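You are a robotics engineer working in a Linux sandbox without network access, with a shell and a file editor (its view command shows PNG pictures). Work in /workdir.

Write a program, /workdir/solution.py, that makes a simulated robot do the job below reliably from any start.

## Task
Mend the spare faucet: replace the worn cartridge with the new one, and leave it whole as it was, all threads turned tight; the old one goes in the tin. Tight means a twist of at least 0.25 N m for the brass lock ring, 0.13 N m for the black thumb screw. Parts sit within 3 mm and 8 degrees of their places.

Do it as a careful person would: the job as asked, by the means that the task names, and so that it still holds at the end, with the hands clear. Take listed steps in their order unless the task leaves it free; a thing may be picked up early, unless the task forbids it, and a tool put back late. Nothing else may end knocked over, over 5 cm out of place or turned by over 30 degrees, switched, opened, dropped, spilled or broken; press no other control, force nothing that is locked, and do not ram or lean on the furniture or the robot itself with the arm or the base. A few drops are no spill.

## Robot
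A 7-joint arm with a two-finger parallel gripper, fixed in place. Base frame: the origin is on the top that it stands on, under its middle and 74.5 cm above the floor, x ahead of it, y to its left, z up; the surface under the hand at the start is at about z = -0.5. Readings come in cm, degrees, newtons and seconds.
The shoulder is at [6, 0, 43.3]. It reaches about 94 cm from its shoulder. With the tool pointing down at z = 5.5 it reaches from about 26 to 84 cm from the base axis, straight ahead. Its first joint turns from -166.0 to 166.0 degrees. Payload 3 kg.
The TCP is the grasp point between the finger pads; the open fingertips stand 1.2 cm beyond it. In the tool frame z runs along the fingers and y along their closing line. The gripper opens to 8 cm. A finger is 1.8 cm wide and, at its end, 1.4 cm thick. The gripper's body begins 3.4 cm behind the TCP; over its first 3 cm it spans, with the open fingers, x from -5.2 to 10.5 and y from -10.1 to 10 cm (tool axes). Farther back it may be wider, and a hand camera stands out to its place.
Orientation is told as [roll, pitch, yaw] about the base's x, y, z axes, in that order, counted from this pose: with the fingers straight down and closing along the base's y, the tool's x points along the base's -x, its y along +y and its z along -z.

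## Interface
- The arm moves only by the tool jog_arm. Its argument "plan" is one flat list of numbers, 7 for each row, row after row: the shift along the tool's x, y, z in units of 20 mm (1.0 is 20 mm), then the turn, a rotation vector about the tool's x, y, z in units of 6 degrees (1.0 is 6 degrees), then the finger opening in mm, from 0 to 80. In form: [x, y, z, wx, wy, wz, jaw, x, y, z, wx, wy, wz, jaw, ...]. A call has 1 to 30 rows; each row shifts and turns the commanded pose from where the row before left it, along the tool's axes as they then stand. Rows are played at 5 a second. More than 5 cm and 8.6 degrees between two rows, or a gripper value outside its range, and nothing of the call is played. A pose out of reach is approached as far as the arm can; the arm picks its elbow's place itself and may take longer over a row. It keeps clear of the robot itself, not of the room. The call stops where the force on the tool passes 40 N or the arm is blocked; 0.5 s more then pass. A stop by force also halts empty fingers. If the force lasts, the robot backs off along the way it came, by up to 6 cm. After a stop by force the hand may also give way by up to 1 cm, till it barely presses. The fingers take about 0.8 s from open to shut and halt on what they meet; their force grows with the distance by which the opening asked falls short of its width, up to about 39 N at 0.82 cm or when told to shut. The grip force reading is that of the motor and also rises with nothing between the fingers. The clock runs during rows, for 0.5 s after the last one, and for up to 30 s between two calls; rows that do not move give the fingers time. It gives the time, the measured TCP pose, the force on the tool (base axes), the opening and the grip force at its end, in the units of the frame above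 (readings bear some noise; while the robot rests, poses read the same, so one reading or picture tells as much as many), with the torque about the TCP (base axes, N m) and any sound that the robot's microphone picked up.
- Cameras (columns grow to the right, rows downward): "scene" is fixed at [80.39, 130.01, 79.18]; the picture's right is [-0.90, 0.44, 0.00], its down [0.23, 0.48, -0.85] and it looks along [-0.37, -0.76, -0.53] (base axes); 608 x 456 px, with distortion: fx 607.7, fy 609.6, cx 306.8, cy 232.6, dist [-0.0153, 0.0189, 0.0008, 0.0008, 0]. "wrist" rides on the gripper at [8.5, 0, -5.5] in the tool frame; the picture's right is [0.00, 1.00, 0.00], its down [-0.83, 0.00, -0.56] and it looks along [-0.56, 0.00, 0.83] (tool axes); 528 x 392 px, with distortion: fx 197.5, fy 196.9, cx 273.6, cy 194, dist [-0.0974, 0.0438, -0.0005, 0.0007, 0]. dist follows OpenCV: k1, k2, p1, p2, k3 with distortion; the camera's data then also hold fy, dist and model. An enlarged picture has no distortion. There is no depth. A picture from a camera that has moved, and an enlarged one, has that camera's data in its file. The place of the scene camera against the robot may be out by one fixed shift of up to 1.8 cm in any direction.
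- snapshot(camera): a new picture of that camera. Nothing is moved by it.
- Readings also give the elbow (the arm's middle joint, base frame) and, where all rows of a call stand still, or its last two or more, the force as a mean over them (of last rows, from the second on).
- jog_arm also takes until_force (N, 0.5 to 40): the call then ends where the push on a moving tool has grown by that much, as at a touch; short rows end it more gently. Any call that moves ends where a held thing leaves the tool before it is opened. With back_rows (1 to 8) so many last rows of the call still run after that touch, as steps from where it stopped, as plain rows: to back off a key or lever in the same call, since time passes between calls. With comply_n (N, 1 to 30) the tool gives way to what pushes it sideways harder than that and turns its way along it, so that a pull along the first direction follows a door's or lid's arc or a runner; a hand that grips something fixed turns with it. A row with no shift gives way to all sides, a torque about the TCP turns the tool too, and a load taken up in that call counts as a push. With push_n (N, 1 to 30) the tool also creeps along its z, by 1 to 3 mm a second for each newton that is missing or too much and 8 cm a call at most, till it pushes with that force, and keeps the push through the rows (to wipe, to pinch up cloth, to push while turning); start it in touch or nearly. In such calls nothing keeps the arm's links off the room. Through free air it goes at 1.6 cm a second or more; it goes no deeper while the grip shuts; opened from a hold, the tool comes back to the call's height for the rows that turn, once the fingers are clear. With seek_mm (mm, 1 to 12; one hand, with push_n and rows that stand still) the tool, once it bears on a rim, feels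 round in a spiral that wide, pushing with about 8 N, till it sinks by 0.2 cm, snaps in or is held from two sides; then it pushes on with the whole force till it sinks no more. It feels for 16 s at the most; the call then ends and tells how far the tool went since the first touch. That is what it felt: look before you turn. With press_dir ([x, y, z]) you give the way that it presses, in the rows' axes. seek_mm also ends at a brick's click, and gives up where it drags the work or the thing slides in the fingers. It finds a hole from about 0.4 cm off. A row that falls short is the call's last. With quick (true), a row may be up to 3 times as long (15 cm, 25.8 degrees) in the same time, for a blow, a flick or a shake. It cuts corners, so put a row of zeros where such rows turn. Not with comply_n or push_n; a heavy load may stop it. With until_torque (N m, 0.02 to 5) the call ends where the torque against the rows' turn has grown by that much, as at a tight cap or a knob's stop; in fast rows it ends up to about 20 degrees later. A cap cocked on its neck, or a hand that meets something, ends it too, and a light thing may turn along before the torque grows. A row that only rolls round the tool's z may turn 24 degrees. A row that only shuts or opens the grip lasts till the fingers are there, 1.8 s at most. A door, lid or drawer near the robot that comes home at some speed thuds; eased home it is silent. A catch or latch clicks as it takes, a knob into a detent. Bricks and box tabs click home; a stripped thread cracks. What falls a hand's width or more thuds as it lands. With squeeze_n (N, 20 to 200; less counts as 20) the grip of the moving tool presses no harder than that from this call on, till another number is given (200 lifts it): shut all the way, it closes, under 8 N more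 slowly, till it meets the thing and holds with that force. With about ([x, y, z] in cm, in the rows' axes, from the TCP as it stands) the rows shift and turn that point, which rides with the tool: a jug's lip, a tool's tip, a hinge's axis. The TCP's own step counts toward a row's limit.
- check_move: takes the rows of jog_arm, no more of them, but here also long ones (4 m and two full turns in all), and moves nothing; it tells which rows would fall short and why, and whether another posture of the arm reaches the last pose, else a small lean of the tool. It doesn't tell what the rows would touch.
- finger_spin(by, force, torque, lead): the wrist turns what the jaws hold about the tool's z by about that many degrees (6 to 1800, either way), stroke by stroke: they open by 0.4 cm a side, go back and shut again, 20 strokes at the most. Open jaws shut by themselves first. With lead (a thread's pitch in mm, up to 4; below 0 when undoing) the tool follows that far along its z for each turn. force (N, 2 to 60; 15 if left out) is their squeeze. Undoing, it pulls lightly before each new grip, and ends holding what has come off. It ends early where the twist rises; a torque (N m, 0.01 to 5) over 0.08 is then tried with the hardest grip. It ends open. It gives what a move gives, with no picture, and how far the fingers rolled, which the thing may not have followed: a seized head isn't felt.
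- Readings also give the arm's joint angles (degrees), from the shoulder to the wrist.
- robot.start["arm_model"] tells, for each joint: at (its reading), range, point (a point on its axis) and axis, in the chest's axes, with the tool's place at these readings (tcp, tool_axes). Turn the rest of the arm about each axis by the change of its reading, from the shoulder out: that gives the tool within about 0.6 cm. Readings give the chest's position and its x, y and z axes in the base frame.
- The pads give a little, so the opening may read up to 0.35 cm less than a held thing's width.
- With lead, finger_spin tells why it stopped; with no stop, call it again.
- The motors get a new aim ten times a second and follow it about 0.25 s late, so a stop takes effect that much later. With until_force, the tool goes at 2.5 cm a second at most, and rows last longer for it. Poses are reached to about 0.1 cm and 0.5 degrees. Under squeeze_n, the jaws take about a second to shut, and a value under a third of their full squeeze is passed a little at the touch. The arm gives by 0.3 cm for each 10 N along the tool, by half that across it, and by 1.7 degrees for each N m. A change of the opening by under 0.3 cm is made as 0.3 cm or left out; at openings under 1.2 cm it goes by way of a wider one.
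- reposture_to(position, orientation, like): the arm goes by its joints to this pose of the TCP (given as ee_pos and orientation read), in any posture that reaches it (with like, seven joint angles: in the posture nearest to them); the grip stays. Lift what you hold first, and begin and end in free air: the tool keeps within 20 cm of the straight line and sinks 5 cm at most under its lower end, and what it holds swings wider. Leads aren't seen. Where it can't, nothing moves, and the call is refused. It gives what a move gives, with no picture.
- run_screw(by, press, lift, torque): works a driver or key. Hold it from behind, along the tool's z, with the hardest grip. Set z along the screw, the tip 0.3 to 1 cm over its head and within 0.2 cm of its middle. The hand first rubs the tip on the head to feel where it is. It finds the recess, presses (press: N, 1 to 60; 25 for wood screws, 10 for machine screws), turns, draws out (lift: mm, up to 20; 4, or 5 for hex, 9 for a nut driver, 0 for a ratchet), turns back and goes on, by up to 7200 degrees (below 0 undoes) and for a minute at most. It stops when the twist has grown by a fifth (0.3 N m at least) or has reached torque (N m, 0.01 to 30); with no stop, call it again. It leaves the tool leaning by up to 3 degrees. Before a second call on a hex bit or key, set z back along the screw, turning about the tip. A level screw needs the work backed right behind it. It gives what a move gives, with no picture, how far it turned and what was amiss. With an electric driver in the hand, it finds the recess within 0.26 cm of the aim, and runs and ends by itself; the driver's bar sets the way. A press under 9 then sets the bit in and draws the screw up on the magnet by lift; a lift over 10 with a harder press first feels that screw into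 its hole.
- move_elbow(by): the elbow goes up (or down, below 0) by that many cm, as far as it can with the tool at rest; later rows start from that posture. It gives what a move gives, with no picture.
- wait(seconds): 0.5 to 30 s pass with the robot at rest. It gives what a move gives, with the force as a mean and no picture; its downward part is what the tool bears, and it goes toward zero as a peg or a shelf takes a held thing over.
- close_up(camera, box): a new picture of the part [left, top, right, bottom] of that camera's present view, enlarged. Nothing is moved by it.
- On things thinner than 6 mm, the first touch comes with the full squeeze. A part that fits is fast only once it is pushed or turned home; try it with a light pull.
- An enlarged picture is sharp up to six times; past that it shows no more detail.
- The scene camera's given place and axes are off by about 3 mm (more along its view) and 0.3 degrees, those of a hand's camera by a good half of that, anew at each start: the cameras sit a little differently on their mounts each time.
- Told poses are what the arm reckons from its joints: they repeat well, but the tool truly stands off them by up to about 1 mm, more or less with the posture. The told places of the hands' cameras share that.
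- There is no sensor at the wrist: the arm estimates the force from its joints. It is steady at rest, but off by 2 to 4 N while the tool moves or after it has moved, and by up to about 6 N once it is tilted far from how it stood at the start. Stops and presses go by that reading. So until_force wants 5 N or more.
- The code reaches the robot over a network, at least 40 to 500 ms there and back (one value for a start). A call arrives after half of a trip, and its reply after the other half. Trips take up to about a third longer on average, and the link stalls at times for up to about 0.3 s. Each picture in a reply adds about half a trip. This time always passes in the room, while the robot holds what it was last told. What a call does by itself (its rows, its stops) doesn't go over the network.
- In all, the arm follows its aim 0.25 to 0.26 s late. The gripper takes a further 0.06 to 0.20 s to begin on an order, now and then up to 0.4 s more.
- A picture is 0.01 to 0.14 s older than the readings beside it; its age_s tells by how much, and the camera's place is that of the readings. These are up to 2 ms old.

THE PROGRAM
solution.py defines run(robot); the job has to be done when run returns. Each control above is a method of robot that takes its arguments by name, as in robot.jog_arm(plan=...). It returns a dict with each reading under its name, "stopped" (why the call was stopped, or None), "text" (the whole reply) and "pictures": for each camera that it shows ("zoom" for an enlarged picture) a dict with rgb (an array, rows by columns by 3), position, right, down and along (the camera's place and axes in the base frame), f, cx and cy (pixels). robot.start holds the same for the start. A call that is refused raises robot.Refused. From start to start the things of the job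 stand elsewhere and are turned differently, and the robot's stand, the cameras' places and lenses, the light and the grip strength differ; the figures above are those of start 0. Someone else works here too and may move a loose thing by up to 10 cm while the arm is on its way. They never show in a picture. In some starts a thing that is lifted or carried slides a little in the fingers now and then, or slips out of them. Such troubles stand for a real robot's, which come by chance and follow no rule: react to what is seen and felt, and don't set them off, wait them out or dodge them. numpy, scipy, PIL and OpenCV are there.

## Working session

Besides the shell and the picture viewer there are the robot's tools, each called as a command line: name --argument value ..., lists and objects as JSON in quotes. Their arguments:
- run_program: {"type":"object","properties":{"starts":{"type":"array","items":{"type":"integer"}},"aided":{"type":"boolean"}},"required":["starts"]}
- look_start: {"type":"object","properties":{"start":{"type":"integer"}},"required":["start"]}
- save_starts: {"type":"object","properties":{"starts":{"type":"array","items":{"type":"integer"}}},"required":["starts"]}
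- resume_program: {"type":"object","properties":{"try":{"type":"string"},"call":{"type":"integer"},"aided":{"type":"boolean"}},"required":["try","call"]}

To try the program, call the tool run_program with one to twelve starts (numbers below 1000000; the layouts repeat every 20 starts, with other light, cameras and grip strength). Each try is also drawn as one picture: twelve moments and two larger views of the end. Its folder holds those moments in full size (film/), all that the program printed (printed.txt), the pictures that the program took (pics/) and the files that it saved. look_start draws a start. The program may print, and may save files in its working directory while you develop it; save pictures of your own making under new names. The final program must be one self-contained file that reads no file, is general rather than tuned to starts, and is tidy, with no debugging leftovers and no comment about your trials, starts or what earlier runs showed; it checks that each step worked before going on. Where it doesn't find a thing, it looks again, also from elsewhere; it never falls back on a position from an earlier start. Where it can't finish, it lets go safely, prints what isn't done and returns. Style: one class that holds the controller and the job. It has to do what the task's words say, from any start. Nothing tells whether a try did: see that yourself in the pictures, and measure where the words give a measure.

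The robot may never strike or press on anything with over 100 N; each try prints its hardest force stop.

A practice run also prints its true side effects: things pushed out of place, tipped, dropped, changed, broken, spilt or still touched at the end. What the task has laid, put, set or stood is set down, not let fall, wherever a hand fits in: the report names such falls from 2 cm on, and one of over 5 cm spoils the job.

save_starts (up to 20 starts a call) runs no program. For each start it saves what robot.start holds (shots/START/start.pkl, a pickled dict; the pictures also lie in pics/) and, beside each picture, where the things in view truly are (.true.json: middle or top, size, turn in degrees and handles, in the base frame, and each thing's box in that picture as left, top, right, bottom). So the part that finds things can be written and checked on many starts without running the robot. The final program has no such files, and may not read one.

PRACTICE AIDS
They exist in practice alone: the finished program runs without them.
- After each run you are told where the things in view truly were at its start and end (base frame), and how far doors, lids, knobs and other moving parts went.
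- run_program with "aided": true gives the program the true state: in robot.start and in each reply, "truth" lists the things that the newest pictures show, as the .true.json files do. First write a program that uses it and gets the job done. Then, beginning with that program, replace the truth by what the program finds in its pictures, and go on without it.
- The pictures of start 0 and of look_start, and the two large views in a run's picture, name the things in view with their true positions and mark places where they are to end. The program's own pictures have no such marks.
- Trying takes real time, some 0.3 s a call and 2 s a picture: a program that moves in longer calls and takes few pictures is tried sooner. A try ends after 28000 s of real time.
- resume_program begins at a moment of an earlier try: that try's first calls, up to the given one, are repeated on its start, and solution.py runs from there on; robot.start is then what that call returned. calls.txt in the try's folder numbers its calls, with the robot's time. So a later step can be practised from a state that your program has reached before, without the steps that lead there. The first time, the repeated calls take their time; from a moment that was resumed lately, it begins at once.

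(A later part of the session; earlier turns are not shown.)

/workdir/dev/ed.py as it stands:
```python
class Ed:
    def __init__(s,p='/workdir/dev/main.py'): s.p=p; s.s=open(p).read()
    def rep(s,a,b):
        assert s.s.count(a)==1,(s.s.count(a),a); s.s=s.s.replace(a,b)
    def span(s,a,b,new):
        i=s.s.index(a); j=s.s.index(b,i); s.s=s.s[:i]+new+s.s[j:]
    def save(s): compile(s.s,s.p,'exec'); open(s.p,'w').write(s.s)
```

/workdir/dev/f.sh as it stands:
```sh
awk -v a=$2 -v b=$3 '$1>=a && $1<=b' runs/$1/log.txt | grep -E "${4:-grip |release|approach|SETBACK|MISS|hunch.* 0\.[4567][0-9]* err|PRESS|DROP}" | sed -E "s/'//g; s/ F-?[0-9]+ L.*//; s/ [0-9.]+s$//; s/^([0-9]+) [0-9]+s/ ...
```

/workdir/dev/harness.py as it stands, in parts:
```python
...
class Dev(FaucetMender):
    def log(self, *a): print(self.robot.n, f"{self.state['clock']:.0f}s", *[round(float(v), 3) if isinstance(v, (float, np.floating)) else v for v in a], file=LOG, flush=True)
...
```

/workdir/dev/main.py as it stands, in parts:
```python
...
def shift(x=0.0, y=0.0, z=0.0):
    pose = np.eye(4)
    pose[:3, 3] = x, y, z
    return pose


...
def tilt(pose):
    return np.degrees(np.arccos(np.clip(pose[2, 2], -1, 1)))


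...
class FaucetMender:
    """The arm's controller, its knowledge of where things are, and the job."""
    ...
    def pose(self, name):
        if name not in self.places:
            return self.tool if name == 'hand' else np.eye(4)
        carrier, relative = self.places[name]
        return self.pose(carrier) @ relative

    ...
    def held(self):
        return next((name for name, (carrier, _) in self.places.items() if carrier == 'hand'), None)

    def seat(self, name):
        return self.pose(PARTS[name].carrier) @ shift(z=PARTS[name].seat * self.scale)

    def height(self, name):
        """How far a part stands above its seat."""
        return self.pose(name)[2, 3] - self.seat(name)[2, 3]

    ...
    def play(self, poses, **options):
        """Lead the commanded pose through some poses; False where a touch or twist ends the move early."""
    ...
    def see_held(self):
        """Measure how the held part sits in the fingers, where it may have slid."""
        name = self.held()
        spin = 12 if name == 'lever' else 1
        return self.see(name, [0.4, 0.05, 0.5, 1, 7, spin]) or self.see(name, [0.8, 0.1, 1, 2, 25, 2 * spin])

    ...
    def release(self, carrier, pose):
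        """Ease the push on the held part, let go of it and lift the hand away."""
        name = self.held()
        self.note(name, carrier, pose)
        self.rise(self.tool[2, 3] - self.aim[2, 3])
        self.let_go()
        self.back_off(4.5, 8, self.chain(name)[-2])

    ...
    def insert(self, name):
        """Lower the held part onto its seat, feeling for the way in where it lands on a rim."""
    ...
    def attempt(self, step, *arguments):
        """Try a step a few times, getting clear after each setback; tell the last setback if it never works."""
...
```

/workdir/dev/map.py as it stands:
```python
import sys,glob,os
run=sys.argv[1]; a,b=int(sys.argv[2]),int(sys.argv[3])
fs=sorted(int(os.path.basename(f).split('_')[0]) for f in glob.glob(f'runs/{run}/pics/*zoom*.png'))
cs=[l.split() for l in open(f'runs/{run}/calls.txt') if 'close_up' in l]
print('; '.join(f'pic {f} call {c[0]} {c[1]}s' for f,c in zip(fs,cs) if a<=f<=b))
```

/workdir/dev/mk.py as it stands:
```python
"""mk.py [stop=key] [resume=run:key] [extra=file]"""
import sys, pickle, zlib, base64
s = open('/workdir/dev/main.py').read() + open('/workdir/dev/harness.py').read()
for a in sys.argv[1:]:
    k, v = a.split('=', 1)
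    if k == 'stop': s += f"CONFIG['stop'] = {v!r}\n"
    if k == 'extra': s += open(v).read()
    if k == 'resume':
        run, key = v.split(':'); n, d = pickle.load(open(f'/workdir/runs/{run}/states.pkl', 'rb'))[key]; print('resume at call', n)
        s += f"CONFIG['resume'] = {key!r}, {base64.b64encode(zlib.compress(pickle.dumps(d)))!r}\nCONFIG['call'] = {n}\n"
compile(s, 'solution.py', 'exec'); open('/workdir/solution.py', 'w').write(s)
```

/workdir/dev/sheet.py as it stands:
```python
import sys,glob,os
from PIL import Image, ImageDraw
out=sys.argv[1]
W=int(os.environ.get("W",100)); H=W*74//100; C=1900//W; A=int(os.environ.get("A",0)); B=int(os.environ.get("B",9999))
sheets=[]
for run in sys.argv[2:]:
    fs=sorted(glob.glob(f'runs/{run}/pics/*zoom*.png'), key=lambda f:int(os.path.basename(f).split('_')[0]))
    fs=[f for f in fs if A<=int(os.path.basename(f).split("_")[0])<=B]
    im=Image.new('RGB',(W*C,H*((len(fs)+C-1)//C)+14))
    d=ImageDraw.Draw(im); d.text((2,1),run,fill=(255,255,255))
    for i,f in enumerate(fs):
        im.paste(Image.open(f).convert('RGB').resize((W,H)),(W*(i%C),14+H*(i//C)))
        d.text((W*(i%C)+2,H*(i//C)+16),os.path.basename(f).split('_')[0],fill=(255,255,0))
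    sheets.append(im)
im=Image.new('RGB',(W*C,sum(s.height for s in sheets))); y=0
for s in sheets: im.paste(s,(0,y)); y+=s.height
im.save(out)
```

```bash
cd /workdir; grep -hE "SETBACK|TUCK|STOP|CRASH|POSTURE|PRESS|====|END|twist" runs/078_start125/log.txt | grep -v "torque\|slipped out\|left the tool" | sed -E "s/'//g; s/ F-?[0-9]+ L.*//; s/  +/ /g" | cut -c1-190; awk 'length>120' dev/main.py; diff dev/main_070.py dev/main.py
```

```text
405 680s ==== fasten ring elbow [23. 23. 23.]
405 680s !! POSTURE [-105.0, -45.7, 114.8, 138.6, 69.9, 43.4, -47.6]
424 705s TUCK [24.05 21.38] [-99.6, -55.4, 108.6, 137.9, 75.9, 53.2, -90.1] [ 0.01 -0.04 0.04]
500 841s twist 0.012
507 848s twist 0.58 0.432
515 855s twist 0.49 0.432
527 870s PRESS ring -0.039 0
527 870s ==== fit dome elbow [13. 29. 22.]
527 870s !! POSTURE [-105.2, -44.0, 114.3, 138.7, 67.6, 43.2, -87.5]
535 882s TUCK [24.12 20.6 ] [-113.9, -60.7, 134.7, 113.7, 72.1, 40.5, -26.1] [0. 0. 0.02]
617 1023s PRESS dome -0.012 0
617 1023s ==== fit lever elbow [-5. 29. 0.]
640 1055s STOP stopped in row 3: it sank and bears again, or is held from two sides; [0.0, -0.03, -1.37] 0.19 -95.6
650 1072s PRESS lever 0.008 4
650 1072s ==== fasten screw elbow [0. 8. 1.]
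657 1081s PRESS screw 0.258 0
721 1199s twist 0.021
735 1211s twist 0.154 0.371
753 1228s twist -0.058
767 1241s twist 0.164 0.292
774 1248s twist 0.3 0.292
783 1263s PRESS screw -0.022 0
783 1263s ==== get_clear elbow [-1. 8. 1.]
785 1264s END {new: (0.13, 0), ring: (0.01, 0), dome: (0.02, 0), lever: (0.05, 0), screw: (-0.0, 0)} lever yaw -2.0 new yaw -2.0 worn [0. 0. 3.7] faucet 0.0
26,27c26,27
<         'worn': ('faucet', 6.20, 3.3, 5.1, 0.94, 5.50, 90, 90, 2.8, 4.08, 26),
<         'new': ('faucet', 6.20, 3.3, 5.1, 0.94, 5.50, 90, 90, 2.8, 4.08, 26),
---
>         'worn': ('faucet', 6.20, 3.3, 5.1, 0.94, 5.50, 90, 90, 2.8, 4.08, 8),
>         'new': ('faucet', 6.20, 3.3, 5.1, 0.94, 5.50, 90, 90, 2.8, 4.08, 8),
48a49,50
> GIVE = 0.03         # of the arm along the tool, for each newton
> FIRM_PUSH = 36      # newtons; a little under the arm's own stop
629a632,637
>     def tuck_elbow(self):
>         """Raise the elbow where it has swung far out beside the board, toward the wall or the camera's post."""
>         if abs((self.state['elbow'] - self.board[:3, 3]) @ self.board[:3, 0]) > 24 and self.board_size[0] < np.inf:
>             with suppress(self.robot.Refused):
>                 self.read(self.robot.move_elbow(by=5))
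> 
632,633c640,644
<         for first in range(0, len(poses), 30):
<             chunk = poses[first:first + 30]
---
>         leaning = max(pose[2, 2] for pose in [self.aim, *poses]) > -0.99
>         count = (10 if options else 5) if leaning else 30  # a lean may swing the elbow out within a few rows
>         for first in range(0, len(poses), count):
>             chunk = poses[first:first + count]
>             self.tuck_elbow()
1173a1185,1192
>     def push_home(self, name):
>         """Push the held cartridge down against its seal, in short steps that each make up for the arm's give."""
>         home = shift(z=-self.height(name) - 0.25) @ self.tool
>         for _ in range(25):
>             gap, step = (self.tool - home)[2, 3], min(0.6, GIVE * (FIRM_PUSH - self.state['contact_force'][2]))
>             if not (self.steer(shift(z=max(gap - step, 0)) @ home, 0.5, FIRM_PUSH) and 0.1 < step < gap):
>                 break
> 
1190,1191c1209,1210
<             if name == 'new':  # the arm gives against the seal, so this stops short of the bottom
<                 self.rise(-self.height(name) - 0.2, 0.4, part.push)
---
>             if name == 'new':
>                 self.push_home(name)
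```

```bash
cd /workdir && cp dev/main.py dev/main_079.py && cp dev/main.py solution.py && python3 -m pyflakes solution.py 2>/dev/null; wc -l solution.py
```

```text
1385 solution.py
```

run_program --starts '[136,137,138,139,140,141,142,143,144,145,146,147]'

```text
start 136: the program ran to its end; ended at 1031 s after 607 calls; force stops 0; side effects: none; picture: runs/079_start136/film.png
truly, at the start (base frame, cm): new cartridge middle [35.9, 17.4, 3.9], turned 116.0 degrees; tap lever middle [48.7, 34.4, 13.6], turned -132.0 degrees; chrome dome middle [51.1, 32.2, 10.7], turned -132.0 degrees; black thumb screw middle [51.1, 32.2, 14.2], turned 2.0 degrees; scrap top [57.9, 53.7, 0.7], turned -132.0 degrees; spare faucet middle [48.8, 34.3, 5.4], turned -132.0 degrees; tap parts board middle [47.1, 35.8, -0.1], turned -132.0 degrees; tap leaflet middle [71.1, 13.5, 13.7], turned -141.0 degrees; tin middle [57.9, 53.7, 1.7], turned -132.0 degrees
truly, at the end (base frame, cm): tap lever middle [48.7, 34.4, 13.6], turned -132.0 degrees; chrome dome middle [51.2, 32.3, 10.7], turned -143.0 degrees; black thumb screw middle [51.2, 32.3, 14.1], turned -98.0 degrees; worn cartridge middle [58.1, 54.1, 4.3], turned -90.0 degrees; scrap top [58.0, 53.8, 0.7], turned -132.0 degrees; spare faucet middle [48.9, 34.4, 5.4], turned -133.0 degrees; tap parts board middle [47.2, 35.9, -0.1], turned -132.0 degrees; tap leaflet middle [71.1, 13.5, 13.7], turned -141.0 degrees; tin middle [58.0, 53.8, 1.7], turned -132.0 degrees
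The faucet is mended.

start 137: the program ran to its end; ended at 1122 s after 683 calls; force stops 0; side effects: none; picture: runs/079_start137/film.png
truly, at the start (base frame, cm): new cartridge middle [45.5, 23.4, 3.5], turned 94.0 degrees; tap lever middle [55.2, 26.4, 12.9], turned -147.0 degrees; chrome dome middle [57.0, 23.7, 10.1], turned -147.0 degrees; black thumb screw middle [57.0, 23.7, 13.6], turned -128.0 degrees; scrap top [69.2, 42.5, 0.4], turned -147.0 degrees; tap leaflet middle [71.9, 1.8, 12.6], turned -139.0 degrees; spare faucet middle [55.3, 26.3, 4.9], turned -147.0 degrees
truly, at the end (base frame, cm): tap lever middle [55.0, 26.1, 13.0], turned -144.0 degrees; chrome dome middle [56.9, 23.5, 10.1], turned -178.0 degrees; black thumb screw middle [56.9, 23.5, 13.5], turned -65.0 degrees; worn cartridge middle [68.8, 42.0, 3.9], turned -101.0 degrees; scrap top [69.1, 42.5, 0.4], turned -147.0 degrees; spare faucet middle [55.3, 26.1, 4.9], turned -148.0 degrees; tap parts board middle [54.1, 28.1, -0.4], turned -147.0 degrees; tap leaflet middle [71.9, 1.8, 12.6], turned -139.0 degrees; tin middle [69.1, 42.5, 1.3], turned -147.0 degrees
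The faucet is mended.

start 138: the program ran to its end; ended at 1136 s after 736 calls; force stops 0; side effects: none; picture: runs/079_start138/film.png
truly, at the start (base frame, cm): new cartridge middle [42.4, 3.1, 3.6], turned 171.0 degrees; tap lever middle [56.0, 13.5, 13.1], turned -166.0 degrees; chrome dome middle [56.8, 10.4, 10.2], turned -166.0 degrees; black thumb screw middle [56.8, 10.4, 13.6], turned -166.0 degrees; scrap top [74.8, 24.2, 0.4], turned -166.0 degrees
truly, at the end (base frame, cm): tap lever middle [56.0, 13.4, 13.1], turned -168.0 degrees; chrome dome middle [56.7, 10.2, 10.2], turned 92.0 degrees; black thumb screw middle [56.7, 10.2, 13.6], turned 34.0 degrees; worn cartridge middle [74.7, 24.0, 3.9], turned -123.0 degrees; scrap top [74.8, 24.2, 0.4], turned -166.0 degrees; spare faucet middle [56.1, 13.2, 5.0], turned -169.0 degrees; tap parts board middle [55.6, 15.6, -0.4], turned -166.0 degrees; tap leaflet middle [55.0, -12.9, 13.2], turned -165.0 degrees; tin middle [74.8, 24.2, 1.3], turned -166.0 degrees
The faucet is mended.

start 139: the program ran to its end; ended at 1144 s after 682 calls; force stops 0; side effects: none; picture: runs/079_start139/film.png
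truly, at the start (base frame, cm): new cartridge middle [44.5, 25.9, 3.6], turned 103.0 degrees; tap lever middle [49.2, 40.6, 13.3], turned -133.0 degrees; chrome dome middle [51.5, 38.4, 10.3], turned -133.0 degrees; black thumb screw middle [51.5, 38.4, 13.8], turned -68.0 degrees; scrap top [58.6, 59.4, 0.5], turned -133.0 degrees; spare faucet middle [49.3, 40.5, 5.1], turned -133.0 degrees; tap leaflet middle [69.7, 22.2, 12.4], turned -132.0 degrees; tap parts board middle [47.6, 42.1, -0.4], turned -133.0 degrees
truly, at the end (base frame, cm): tap lever middle [49.1, 40.6, 13.3], turned -134.0 degrees; chrome dome middle [51.5, 38.3, 10.3], turned -152.0 degrees; black thumb screw middle [51.5, 38.3, 13.8], turned 2.0 degrees; worn cartridge middle [57.3, 57.9, 4.0], turned -90.0 degrees; scrap top [58.7, 59.4, 0.5], turned -133.0 degrees; spare faucet middle [49.3, 40.5, 5.1], turned -134.0 degrees; tap parts board middle [47.7, 42.0, -0.4], turned -133.0 degrees; tap leaflet middle [69.7, 22.2, 12.4], turned -132.0 degrees; tin middle [58.7, 59.4, 1.4], turned -133.0 degrees
The faucet is mended.

start 140: the program ran to its end; ended at 1343 s after 706 calls; force stops 0; side effects: none; picture: runs/079_start140/film.png
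truly, at the start (base frame, cm): new cartridge middle [30.3, 18.6, 4.0], turned -57.0 degrees; tap lever middle [36.9, 33.5, 13.9], turned -138.0 degrees; chrome dome middle [39.1, 31.0, 10.9], turned -138.0 degrees; black thumb screw middle [39.1, 31.0, 14.4], turned -138.0 degrees; scrap top [48.4, 51.6, 0.9], turned -138.0 degrees; tap leaflet middle [51.2, 8.4, 13.4], turned -136.0 degrees; spare faucet middle [37.0, 33.4, 5.5], turned -138.0 degrees
truly, at the end (base frame, cm): tap lever middle [36.7, 33.2, 13.9], turned -134.0 degrees; chrome dome middle [39.1, 30.9, 10.9], turned -138.0 degrees; black thumb screw middle [39.1, 30.9, 14.4], turned 16.0 degrees; worn cartridge middle [48.5, 51.9, 4.5], turned -180.0 degrees; scrap top [48.4, 51.6, 0.9], turned -138.0 degrees; spare faucet middle [37.0, 33.3, 5.5], turned -139.0 degrees; tap parts board middle [35.5, 35.0, 0.0], turned -138.0 degrees; tap leaflet middle [51.2, 8.4, 13.4], turned -136.0 degrees; tin middle [48.4, 51.6, 1.8], turned -138.0 degrees
The faucet is mended.

start 141: the program ran to its end; ended at 1231 s after 675 calls; force stops 0; side effects: none; picture: runs/079_start141/film.png
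truly, at the start (base frame, cm): new cartridge middle [21.2, 30.7, 3.5], turned -32.0 degrees; tap lever middle [21.1, 47.2, 13.1], turned -101.0 degrees; chrome dome middle [24.3, 46.5, 10.2], turned -101.0 degrees; black thumb screw middle [24.3, 46.5, 13.7], turned 116.0 degrees; scrap top [19.2, 69.1, 0.3], turned -101.0 degrees; spare faucet middle [21.2, 47.1, 4.9], turned -101.0 degrees; tap parts board middle [19.0, 47.6, -0.5], turned -101.0 degrees
truly, at the end (base frame, cm): tap lever middle [21.2, 47.2, 13.1], turned -100.0 degrees; chrome dome middle [24.4, 46.6, 10.2], turned -104.0 degrees; black thumb screw middle [24.4, 46.6, 13.6], turned -103.0 degrees; worn cartridge middle [19.1, 69.2, 3.8], turned -57.0 degrees; scrap top [19.3, 69.2, 0.3], turned -101.0 degrees; spare faucet middle [21.4, 47.2, 4.9], turned -102.0 degrees; tap parts board middle [19.1, 47.6, -0.5], turned -101.0 degrees; tap leaflet middle [46.1, 34.2, 13.0], turned -100.0 degrees; tin middle [19.3, 69.2, 1.1], turned -101.0 degrees
The faucet is mended.

start 142: the program ran to its end; ended at 1263 s after 767 calls; force stops 0; side effects: none; picture: runs/079_start142/film.png
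truly, at the start (base frame, cm): new cartridge middle [51.4, 17.2, 3.8], turned 82.0 degrees; tap lever middle [54.6, 31.7, 13.1], turned -141.0 degrees; chrome dome middle [56.6, 29.2, 10.3], turned -141.0 degrees; black thumb screw middle [56.6, 29.2, 13.6], turned -141.0 degrees; scrap top [67.6, 49.6, 0.8], turned -141.0 degrees; tap leaflet middle [69.7, 10.3, 13.1], turned -140.0 degrees; spare faucet middle [54.7, 31.6, 5.2], turned -141.0 degrees; tap parts board middle [53.4, 33.3, 0.0], turned -141.0 degrees
truly, at the end (base frame, cm): tap lever middle [54.8, 31.4, 13.1], turned -140.0 degrees; chrome dome middle [56.7, 29.0, 10.3], turned -140.0 degrees; black thumb screw middle [56.7, 29.0, 13.6], turned 15.0 degrees; worn cartridge middle [66.2, 48.5, 4.2], turned -142.0 degrees; scrap top [67.7, 49.6, 0.8], turned -141.0 degrees; spare faucet middle [54.9, 31.4, 5.2], turned -142.0 degrees; tap parts board middle [53.4, 33.3, 0.0], turned -141.0 degrees; tap leaflet middle [69.7, 10.3, 13.1], turned -140.0 degrees; tin middle [67.7, 49.6, 1.8], turned -141.0 degrees
The faucet is mended.

start 143: the program ran to its end; ended at 1145 s after 750 calls; force stops 0; side effects: none; picture: runs/079_start143/film.png
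truly, at the start (base frame, cm): new cartridge middle [25.8, 16.5, 3.7], turned -78.0 degrees; tap lever middle [43.5, 32.7, 13.3], turned -141.0 degrees; chrome dome middle [45.5, 30.2, 10.4], turned -141.0 degrees; black thumb screw middle [45.5, 30.2, 13.8], turned -36.0 degrees; scrap top [55.4, 50.1, 0.7], turned -141.0 degrees; tap leaflet middle [58.8, 7.6, 12.7], turned -131.0 degrees
truly, at the end (base frame, cm): tap lever middle [43.7, 32.6, 13.3], turned -140.0 degrees; chrome dome middle [45.8, 30.1, 10.4], turned -143.0 degrees; black thumb screw middle [45.8, 30.1, 13.8], turned -28.0 degrees; worn cartridge middle [55.6, 50.3, 4.1], turned -96.0 degrees; scrap top [55.5, 50.1, 0.7], turned -141.0 degrees; spare faucet middle [43.9, 32.5, 5.2], turned -142.0 degrees; tap parts board middle [42.3, 34.4, -0.2], turned -141.0 degrees; tap leaflet middle [58.8, 7.6, 12.7], turned -131.0 degrees; tin middle [55.5, 50.1, 1.6], turned -141.0 degrees
The faucet is mended.

start 144: the program ran to its end; ended at 963 s after 608 calls; force stops 0; side effects: none; picture: runs/079_start144/film.png
truly, at the start (base frame, cm): new cartridge middle [32.4, 30.0, 4.1], turned -84.0 degrees; tap lever middle [42.3, 45.1, 13.4], turned -128.0 degrees; chrome dome middle [44.8, 43.1, 10.7], turned -128.0 degrees; black thumb screw middle [44.8, 43.1, 14.1], turned -108.0 degrees; scrap top [50.3, 64.8, 1.1], turned -128.0 degrees; spare faucet middle [42.4, 45.0, 5.6], turned -128.0 degrees; tap parts board middle [40.7, 46.3, 0.3], turned -128.0 degrees; tap leaflet middle [64.8, 29.3, 13.9], turned -129.0 degrees; tin middle [50.3, 64.8, 2.0], turned -128.0 degrees
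truly, at the end (base frame, cm): tap lever middle [42.3, 44.9, 13.5], turned -131.0 degrees; chrome dome middle [44.7, 42.9, 10.7], turned -128.0 degrees; black thumb screw middle [44.7, 42.9, 14.0], turned -34.0 degrees; worn cartridge middle [48.7, 63.0, 4.6], turned -84.0 degrees; scrap top [50.3, 64.8, 1.1], turned -128.0 degrees; spare faucet middle [42.4, 44.8, 5.6], turned -130.0 degrees; tap parts board middle [40.6, 46.3, 0.3], turned -128.0 degrees; tap leaflet middle [64.8, 29.3, 13.9], turned -129.0 degrees; tin middle [50.3, 64.8, 2.0], turned -128.0 degrees
The faucet is mended.

start 145: the program ran to its end; ended at 1058 s after 657 calls; force stops 0; side effects: none; picture: runs/079_start145/film.png
truly, at the start (base frame, cm): new cartridge middle [28.8, 1.2, 3.9], turned -175.0 degrees; tap lever middle [51.8, 4.6, 13.8], turned -176.0 degrees; chrome dome middle [52.0, 1.2, 10.9], turned -176.0 degrees; black thumb screw middle [52.0, 1.2, 14.5], turned 177.0 degrees; scrap top [71.6, 11.8, 0.6], turned -176.0 degrees; tap leaflet middle [55.1, -26.1, 13.3], turned -165.0 degrees; spare faucet middle [51.8, 4.5, 5.4], turned -176.0 degrees
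truly, at the end (base frame, cm): tap lever middle [51.7, 4.6, 13.9], turned -177.0 degrees; chrome dome middle [52.0, 1.2, 10.9], turned -175.0 degrees; black thumb screw middle [52.0, 1.2, 14.4], turned -159.0 degrees; worn cartridge middle [71.4, 11.8, 4.3], turned -135.0 degrees; scrap top [71.6, 11.8, 0.6], turned -176.0 degrees; spare faucet middle [51.8, 4.4, 5.4], turned -176.0 degrees; tap parts board middle [51.6, 6.6, -0.2], turned -176.0 degrees; tap leaflet middle [55.1, -26.1, 13.3], turned -165.0 degrees; tin middle [71.6, 11.8, 1.5], turned -176.0 degrees
The faucet is mended.

start 146: the program ran to its end; ended at 2303 s after 1507 calls; force stops 0; side effects: none; picture: runs/079_start146/film.png
truly, at the start (base frame, cm): new cartridge middle [30.3, 30.7, 3.3], turned 91.0 degrees; tap lever middle [35.4, 40.3, 12.5], turned -125.0 degrees; chrome dome middle [38.0, 38.4, 9.8], turned -125.0 degrees; black thumb screw middle [38.0, 38.4, 13.2], turned 169.0 degrees; scrap top [42.5, 60.8, 0.3], turned -125.0 degrees
truly, at the end (base frame, cm): tap lever middle [35.6, 40.2, 12.4], turned -128.0 degrees; chrome dome middle [38.0, 38.2, 9.8], turned -128.0 degrees; black thumb screw middle [63.2, 54.9, 0.2], turned -174.0 degrees; worn cartridge middle [42.4, 60.6, 3.7], turned -82.0 degrees; scrap top [42.5, 60.8, 0.3], turned -125.0 degrees; tin middle [42.5, 60.8, 1.2], turned -125.0 degrees; spare faucet middle [35.6, 40.0, 4.7], turned -127.0 degrees; tap parts board middle [33.7, 41.5, -0.5], turned -125.0 degrees; tap leaflet middle [57.7, 21.1, 11.8], turned -127.0 degrees
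Not done (no clear way within reach): fit and tighten the thumb screw

start 147: the program ran to its end; ended at 1165 s after 751 calls; force stops 0; side effects: none; picture: runs/079_start147/film.png
truly, at the start (base frame, cm): new cartridge middle [42.2, 12.8, 4.3], turned 106.0 degrees; tap lever middle [50.6, 25.5, 13.9], turned -143.0 degrees; chrome dome middle [52.6, 22.9, 11.1], turned -143.0 degrees; black thumb screw middle [52.6, 22.9, 14.6], turned 8.0 degrees; scrap top [63.1, 42.0, 1.2], turned -143.0 degrees; spare faucet middle [50.7, 25.4, 5.8], turned -143.0 degrees; tap parts board middle [49.4, 27.1, 0.3], turned -143.0 degrees
truly, at the end (base frame, cm): tap lever middle [50.6, 25.2, 14.0], turned -141.0 degrees; chrome dome middle [52.7, 22.7, 11.1], turned -144.0 degrees; black thumb screw middle [52.7, 22.7, 14.5], turned -23.0 degrees; worn cartridge middle [63.3, 42.1, 4.7], turned -100.0 degrees; scrap top [63.2, 42.1, 1.2], turned -143.0 degrees; spare faucet middle [50.9, 25.2, 5.8], turned -144.0 degrees; tap parts board middle [49.5, 27.2, 0.3], turned -143.0 degrees; tap leaflet middle [67.6, 2.3, 13.1], turned -155.0 degrees; tin middle [63.2, 42.1, 2.0], turned -143.0 degrees
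The faucet is mended.
```

```bash
cd /workdir; for d in runs/079_*; do echo -n "$d $(grep -c close_up $d/calls.txt) $(grep -c move_elbow $d/calls.txt); "; done; W=135 A=60 B=1250 python3 dev/sheet.py m1.png 079_start146
```

```text
runs/079_start136 68 0; runs/079_start137 81 0; runs/079_start138 68 0; runs/079_start139 68 0; runs/079_start140 71 0; runs/079_start141 68 0; runs/079_start142 71 0; runs/079_start143 68 0; runs/079_start144 68 0; runs/079_start145 68 0; runs/079_start146 244 0; runs/079_start147 71 0; 
```

View /workdir/m1.png

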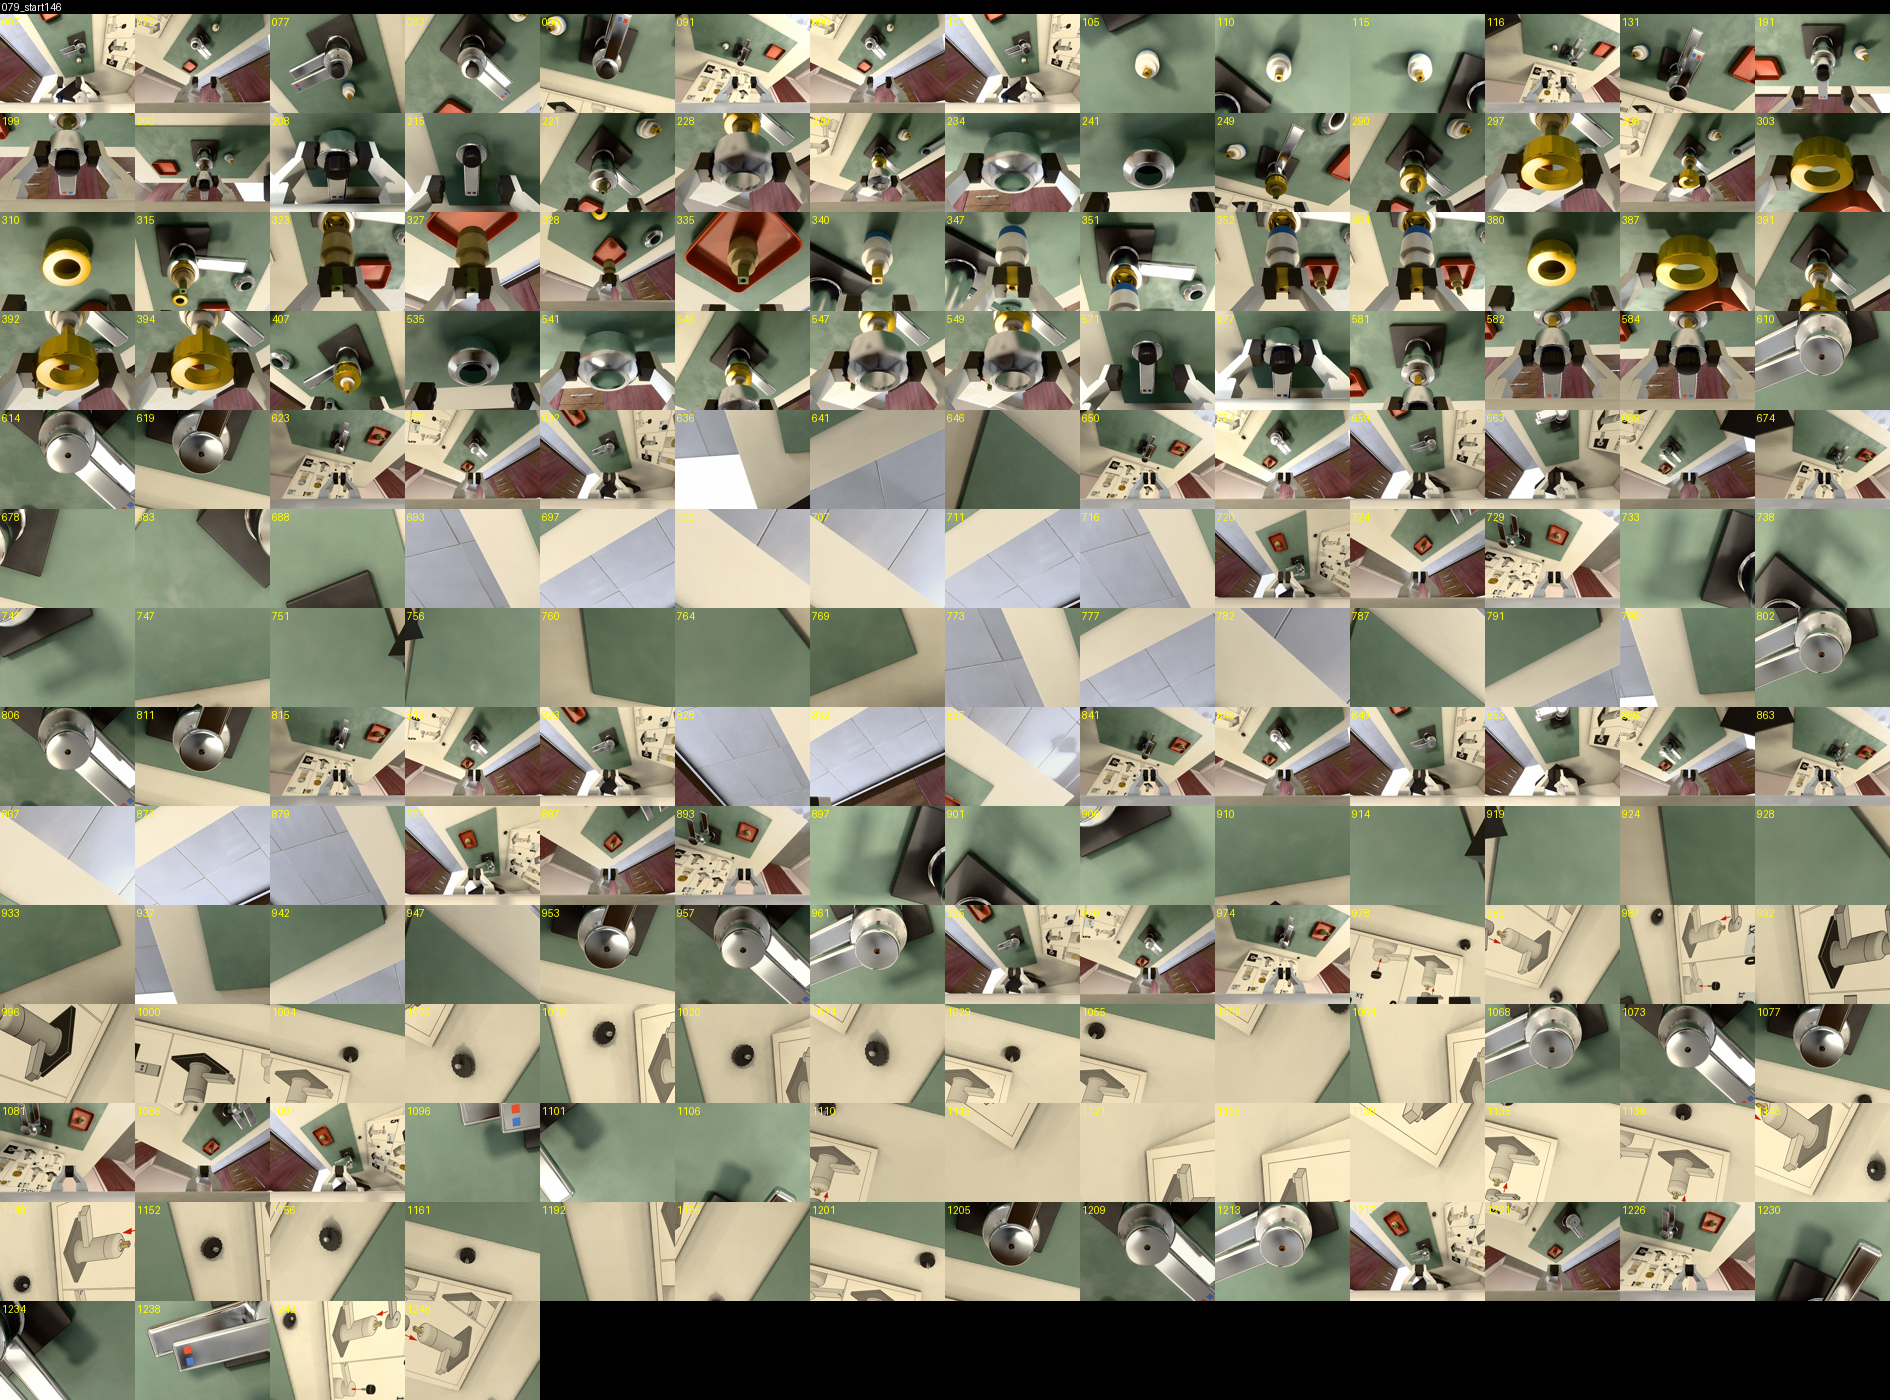

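```bash
cd /workdir && python3 dev/map.py 079_start146 570 615; sed -n 522,560p runs/079_start146/calls.txt | tr '\n' ';'; W=470 A=571 B=614 python3 dev/sheet.py m1.png 079_start146
```

```text
pic 571 call 519 837.1s; pic 577 call 525 844.9s; pic 581 call 529 851.0s; pic 582 call 530 852.6s; pic 584 call 532 854.4s; pic 610 call 557 893.0s; pic 614 call 561 898.2s
522 842.6 s jog_arm;523 844.0 s jog_arm;524 844.8 s jog_arm;525 844.9 s close_up;526 845.9 s check_move;527 850.1 s jog_arm;528 850.9 s jog_arm;529 851.0 s close_up;530 852.6 s close_up;531 854.3 s jog_arm;532 854.4 s close_up;533 856.0 s jog_arm;534 857.2 s jog_arm;535 859.0 s jog_arm;536 864.4 s jog_arm;537 865.1 s jog_arm;538 866.1 s jog_arm;539 867.3 s jog_arm;540 868.5 s jog_arm;541 868.6 s check_move;542 869.8 s jog_arm;543 870.6 s jog_arm;544 872.6 s jog_arm;545 875.4 s jog_arm;546 876.6 s jog_arm;547 877.6 s jog_arm;548 877.7 s check_move;549 879.9 s jog_arm;550 880.7 s jog_arm;551 882.7 s jog_arm;552 886.6 s jog_arm;553 887.8 s jog_arm;554 888.0 s check_move;555 892.2 s jog_arm;556 893.0 s jog_arm;557 893.0 s close_up;558 893.3 s check_move;559 897.3 s jog_arm;560 898.1 s jog_arm;
```

View /workdir/m1.png

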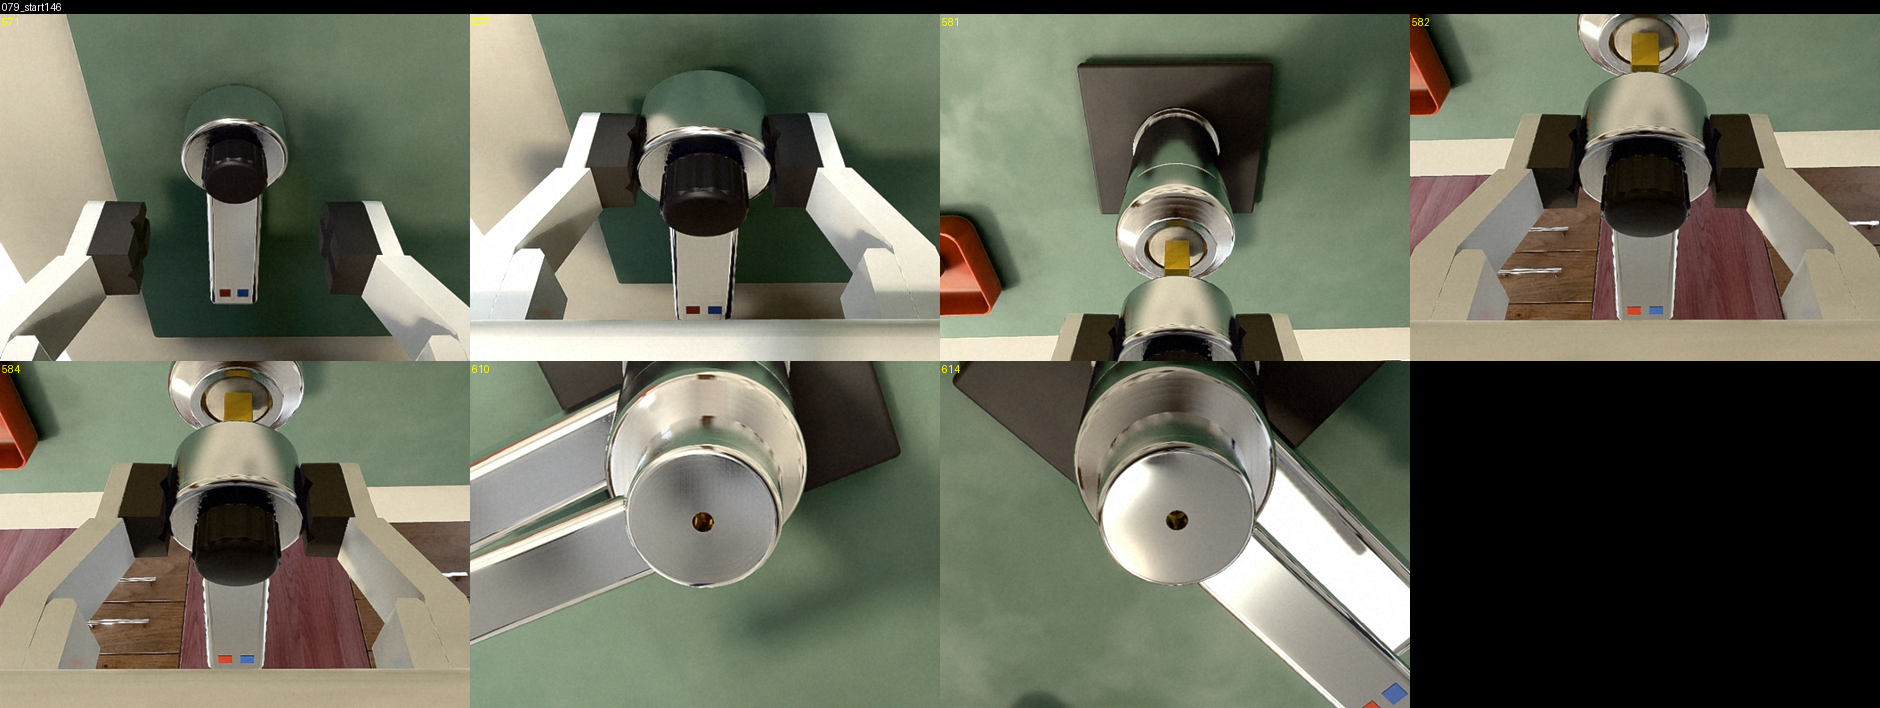

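```bash
cd /workdir && cat > dev/probe6.py <<'EOF'
def run(robot):
    s = robot.start
    print({k: s.get(k) for k in ('clock','ee_pos','orientation','contact_force','moment','width','stopped','heard','the tool went since the first touch')})
    for cam in ('scene', 'wrist'):
        r = robot.snapshot(camera=cam)
    for t in r['truth']:
        if t['name'] in ('chrome dome','spare faucet','tap lever', 'black thumb screw', 'new cartridge'): print(t['name'], t.get('centre'), t.get('yaw'), t.get('tilt'), t.get('foot_top_z'))
    robot.close_up(camera='wrist', box=[150,130,400,316])
EOF
cp dev/probe6.py solution.py; echo seeks; for n in lever dome ring new screw; do echo -n "$n: "; grep -h -B1 "release $n \(faucet\|lever\)" runs/0[4-7]*/log.txt | grep -c "sank\|seek\|felt"; grep -h "release $n \(faucet\|lever\)" runs/0[4-7]*/log.txt | wc -l; done; grep -h -B2 "release lever faucet" runs/0[4-7]*/log.txt | grep -B1 -A1 "STOP" | sed -E 's/stopped in row [0-9]+: (.{14}).* \[/\1 [/; s/^[0-9]+ [0-9]+s +//' | grep -v "^--" | paste - - - | sed -E 's/release lever faucet //; s/steer False //' | cut -c1-200 | tail -30
```

```text
seeks
lever: 12
59
dome: 2
60
ring: 8
68
new: 1
98
screw: 0
4
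h 1.32 off [ 0.02 -0.04] [-0.6, -0.9, 0.7] tilt 5	STOP it sank and be [-0.19, 0.32, -1.6] 0.2 -52.0	dz -0.281 [1.4, -0.3, 2.3] tilt 1 F-177 L1/1 N0
h 1.396 off [ 0.02 -0.05] [-0.6, -1.1, -1.1] tilt 4	STOP it sank and be [0.05, 0.05, 0.0] 0.05 -87.7	dz 0.056 [0.1, -0.3, 1.8] tilt 2 F-139 L-1/2 N0
h 1.258 off [0.04 0.05] [-1.0, 0.2, 1.9] tilt 1	STOP it sank and be [0.05, -0.07, 0.0] 0.1 -85.0	dz -0.032 [-0.5, 0.1, 1.1] tilt 1 F-102 L0/1 N0
h 1.295 off [ 0.1  -0.01] [2.0, -3.4, -0.8] tilt 1	STOP it sank and be [-0.04, -0.07, -1.25] -0.14 -95.1	dz 0.035 [1.1, -0.8, 1.2] tilt 0 F-142 L1/0 N0
h 1.179 off [0.05 0.01] [0.2, -0.8, 0.1] tilt 0	STOP it sank and be [-0.02, -0.03, -1.27] 0.18 -102.5	dz -0.071 [0.1, -0.6, -0.2] tilt 0 F-101 L1/0 N-1
h 1.264 off [-0.01  0.04] [-1.5, -0.9, -1.3] tilt 0	STOP it sank and be [0.0, 0.1, 0.0] 0.04 -101.4	dz -0.026 [-0.7, 0.3, -0.1] tilt 0 F-143 L0/0 N0
h 1.177 off [0.04 0.04] [-1.4, -0.8, 3.2] tilt 2	STOP it sank and be [0.01, -0.02, -1.18] 0.08 -105.3	dz -0.063 [-1.4, -0.3, 3.7] tilt 2 F-149 L1/2 N-1
h 1.199 off [0.02 0.09] [-0.8, 0.2, 1.2] tilt 0	STOP it sank and be [-0.2, 0.1, -1.39] 0.01 -94.3	dz -0.202 [-1.3, -0.4, -1.4] tilt 0 F-126 L0/0 N-1
h 1.317 off [0.05 0.04] [1.7, -0.8, -0.1] tilt 1	STOP it sank and be [-0.02, -0.05, 0.0] 0.02 -91.8	dz -0.033 [1.8, -0.4, 0.8] tilt 1 F-132 L0/1 N-1
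h 1.232 off [ 0.1  -0.01] [1.3, 4.3, -2.2] tilt 1	STOP it sank and be [-0.03, -0.04, -1.27] 0.1 -90.0	dz 0.002 [1.5, 3.6, -0.6] tilt 0 F-147 L-1/0 N-1
h 1.35 off [ 0.13 -0.05] [-1.0, 0.4, 1.1] tilt 2	STOP it sank and be [0.04, -0.27, -0.97] -0.09 -98.2	dz 0.379 [-0.2, 1.3, 0.2] tilt 6 F-176 L-1/6 N0
h 1.453 off [ 0.03 -0.03] [0.4, 0.6, 0.5] tilt 1	STOP it sank and be [0.0, -0.03, -1.37] 0.19 -95.6	dz 0.043 [-0.8, 0.8, 2.2] tilt 0 F-176 L-1/0 N-2
```

resume_program --try "079_start146" --call 536 --aided true

```text
start 146: the program ran to its end; ended at 865 s after 3 calls; force stops 0; side effects: bt lever is still touched; picture: runs/080_start146/film.png
truly, at the start (base frame, cm): new cartridge middle [30.3, 30.7, 3.3], turned 91.0 degrees; tap lever middle [35.4, 40.3, 12.5], turned -125.0 degrees; chrome dome middle [38.0, 38.4, 9.8], turned -125.0 degrees; black thumb screw middle [38.0, 38.4, 13.2], turned 169.0 degrees; scrap top [42.5, 60.8, 0.3], turned -125.0 degrees
truly, at the end (base frame, cm): new cartridge middle [38.0, 38.2, 9.3], turned 52.0 degrees; tap lever middle [35.4, 40.2, 12.4], turned -128.0 degrees; brass lock ring middle [38.0, 38.2, 9.4], turned -75.0 degrees; chrome dome middle [38.0, 38.2, 9.8], turned -128.0 degrees; black thumb screw middle [37.6, 38.6, 13.8], turned 98.0 degrees; worn cartridge middle [42.4, 60.6, 3.7], turned -82.0 degrees; scrap top [42.5, 60.8, 0.3], turned -125.0 degrees; spare faucet middle [35.6, 40.0, 4.7], turned -127.0 degrees; tap parts board middle [33.7, 41.5, -0.5], turned -125.0 degrees; tap leaflet middle [57.7, 21.1, 11.8], turned -127.0 degrees; tin middle [42.5, 60.8, 1.2], turned -125.0 degrees
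{'clock': 864.4, 'ee_pos': [37.86, 38.33, 13.57], 'orientation': [-0.5, -0.1, 146.3], 'contact_force': [0.2, -0.2, -2.6], 'moment': [-0.22, -0.17, -0.06], 'width': 3.45, 'stopped': 'stopped in row 3: it sank and bears again, or is held from two sides; the commanded pose is now the measured one', 'heard': None, 'the tool went since the first touch': [-0.03, 0.0, 0.06]}
new cartridge [38.0, 38.2, 9.3] 52.0 0 [5.9, 12.7]
tap lever [35.4, 40.2, 12.4] -128.0 18 [9.6, 15.2]
chrome dome [38.0, 38.2, 9.8] -128.0 0 [8.4, 11.1]
black thumb screw [37.6, 38.6, 13.8] 98.0 18 [12.3, 15.4]
spare faucet [35.6, 40.0, 4.7] -127.0 0 [-0.1, 9.5]
```

```bash
cd /workdir; cat > dev/probe7.py <<'EOF'
import numpy as np, re
from scipy.spatial.transform import Rotation
def run(robot):
    r = robot.start; w = 10 * r['width']
    R = Rotation.from_euler('xyz', r['orientation'], degrees=True).as_matrix() @ np.diag([-1, 1, -1])
    robot.snapshot(camera='scene')
    def mv(tag, d, n, w, **k):
        v = R.T @ np.array(d) / 2 / n
        r = robot.jog_arm(plan=[*map(float, v), 0, 0, 0, w] * n, **k)
        T = {t['name']: t for t in r['truth']}
        print(tag, r['ee_pos'], r['contact_force'], r.get('heard') or '', [(T[n].get('centre'), T[n].get('tilt')) for n in ('tap lever', 'black thumb screw') if n in T])
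        return r
    mv('open', [0, 0, 0], 1, w + 13)
    robot.close_up(camera='wrist', box=[150,130,400,316])
    mv('up', [0.14, -0.13, 4.5], 3, w + 13)
    mv('fing', [0, 0, 0], 1, 26.7)
    mv('down', [0, 0, -2.3], 5, 26.7, until_force=8)
    robot.close_up(camera='wrist', box=[150,130,400,316])
    mv('press', [0, 0, -3], 19, 26.7, until_force=10)
    mv('up', [0, 0, 4.5], 3, 26.7)
    robot.close_up(camera='wrist', box=[150,130,400,316])
EOF
cp dev/probe7.py solution.py
```

```text
(no output)
```

resume_program --try "079_start146" --call 536 --aided true

```text
start 146: the program ran to its end; ended at 874 s after 10 calls; force stops 0; side effects: none; picture: runs/081_start146/film.png
truly, at the start (base frame, cm): new cartridge middle [30.3, 30.7, 3.3], turned 91.0 degrees; tap lever middle [35.4, 40.3, 12.5], turned -125.0 degrees; chrome dome middle [38.0, 38.4, 9.8], turned -125.0 degrees; black thumb screw middle [38.0, 38.4, 13.2], turned 169.0 degrees; scrap top [42.5, 60.8, 0.3], turned -125.0 degrees
truly, at the end (base frame, cm): tap lever middle [35.5, 40.2, 12.4], turned -128.0 degrees; chrome dome middle [38.0, 38.2, 9.8], turned -128.0 degrees; black thumb screw middle [47.8, 30.5, 0.1], turned 51.0 degrees; worn cartridge middle [42.4, 60.6, 3.7], turned -82.0 degrees; scrap top [42.5, 60.8, 0.3], turned -125.0 degrees; spare faucet middle [35.6, 40.0, 4.7], turned -127.0 degrees; tap parts board middle [33.7, 41.5, -0.5], turned -125.0 degrees; tap leaflet middle [57.7, 21.1, 11.8], turned -127.0 degrees; tin middle [42.5, 60.8, 1.2], turned -125.0 degrees
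open [37.85, 38.34, 13.57] [-1.7, 0.5, -2.3]  [([35.4, 40.2, 12.5], 17), ([37.7, 38.5, 13.9], 17)]
up [37.96, 38.26, 18.09] [-0.9, 0.3, -0.4]  [([35.4, 40.2, 12.6], 16), ([37.7, 38.5, 13.9], 16)]
fing [37.97, 38.26, 18.08] [-1.4, 0.4, -0.5]  [([35.4, 40.2, 12.6], 16), ([37.7, 38.5, 13.9], 16)]
down [37.96, 38.29, 15.75] [-0.9, 0.4, -0.6]  [([35.4, 40.2, 12.6], 16), ([37.7, 38.5, 13.9], 16)]
press [37.98, 38.25, 14.49] [-0.7, 0.7, -0.2] thud [([35.6, 40.2, 12.6], 0), ([47.8, 30.5, 0.1], 90)]
up [37.97, 38.23, 18.95] [-1.3, 0.2, -0.3]  [([35.5, 40.2, 12.4], 4), ([47.8, 30.5, 0.1], 90)]
```

```bash
cd /workdir && python3 - <<'EOF'
import sys; sys.path.insert(0,'dev')
from ed import Ed
e=Ed()
e.rep('''            if self.height(name) < 0.9:
                return self.release(part.carrier, self.seat(name))
''','''            if name == 'lever':  # left cocked, it would flick the screw out when pressed level
                self.see_held()
            if self.height(name) < 0.9 and tilt(self.pose(name)) < 8:
                return self.release(part.carrier, self.seat(name))
''')
e.save()
EOF
cat > dev/x11.py <<'EOF'
rng = np.random.default_rng()
def _play(self, poses, **o):
    if 'seek_mm' in o:
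        o['seek_mm'] = float(rng.choice([1.5, 3])); t0 = self.state['clock']; h0 = self.height('lever'); k0 = self.T['lever']['tilt']
    r = FaucetMender.play(self, poses, **o)
    if 'seek_mm' in o: self.log('SEEK', o['seek_mm'], 'h', h0, self.height('lever'), 'tilt', k0, self.T['lever']['tilt'], 't', self.state['clock'] - t0, 'bias', self.bias, (self.state['stopped'] or '')[17:45])
    return r
def _steer(self, goal, speed, force, _old=Dev.steer):
    if self.held() == 'lever':
        if self.height('lever') > 2.55: self.bias = rng.normal(0, 0.05, 2)
        goal = shift(*self.pose('faucet')[:3, :2] @ self.bias) @ goal
    return _old(self, goal, speed, force)
def _mend(self):
    self.bias = np.zeros(2)
    if self.attempt(self.survey): return
    for i in range(14):
        if self.attempt(self.remove, 'lever') or self.attempt(self.fit, 'lever'): return
        d = self.T['screw']['c'] - self.T['dome']['c']; self.log('CYCLE', i, d, self.T['screw']['tilt'])
        if norm(d[:2]) > 0.5: return
Dev.play, Dev.steer, Dev.mend = _play, _steer, _mend
EOF
python3 dev/mk.py extra=dev/x11.py
```

```text
(no output)
```

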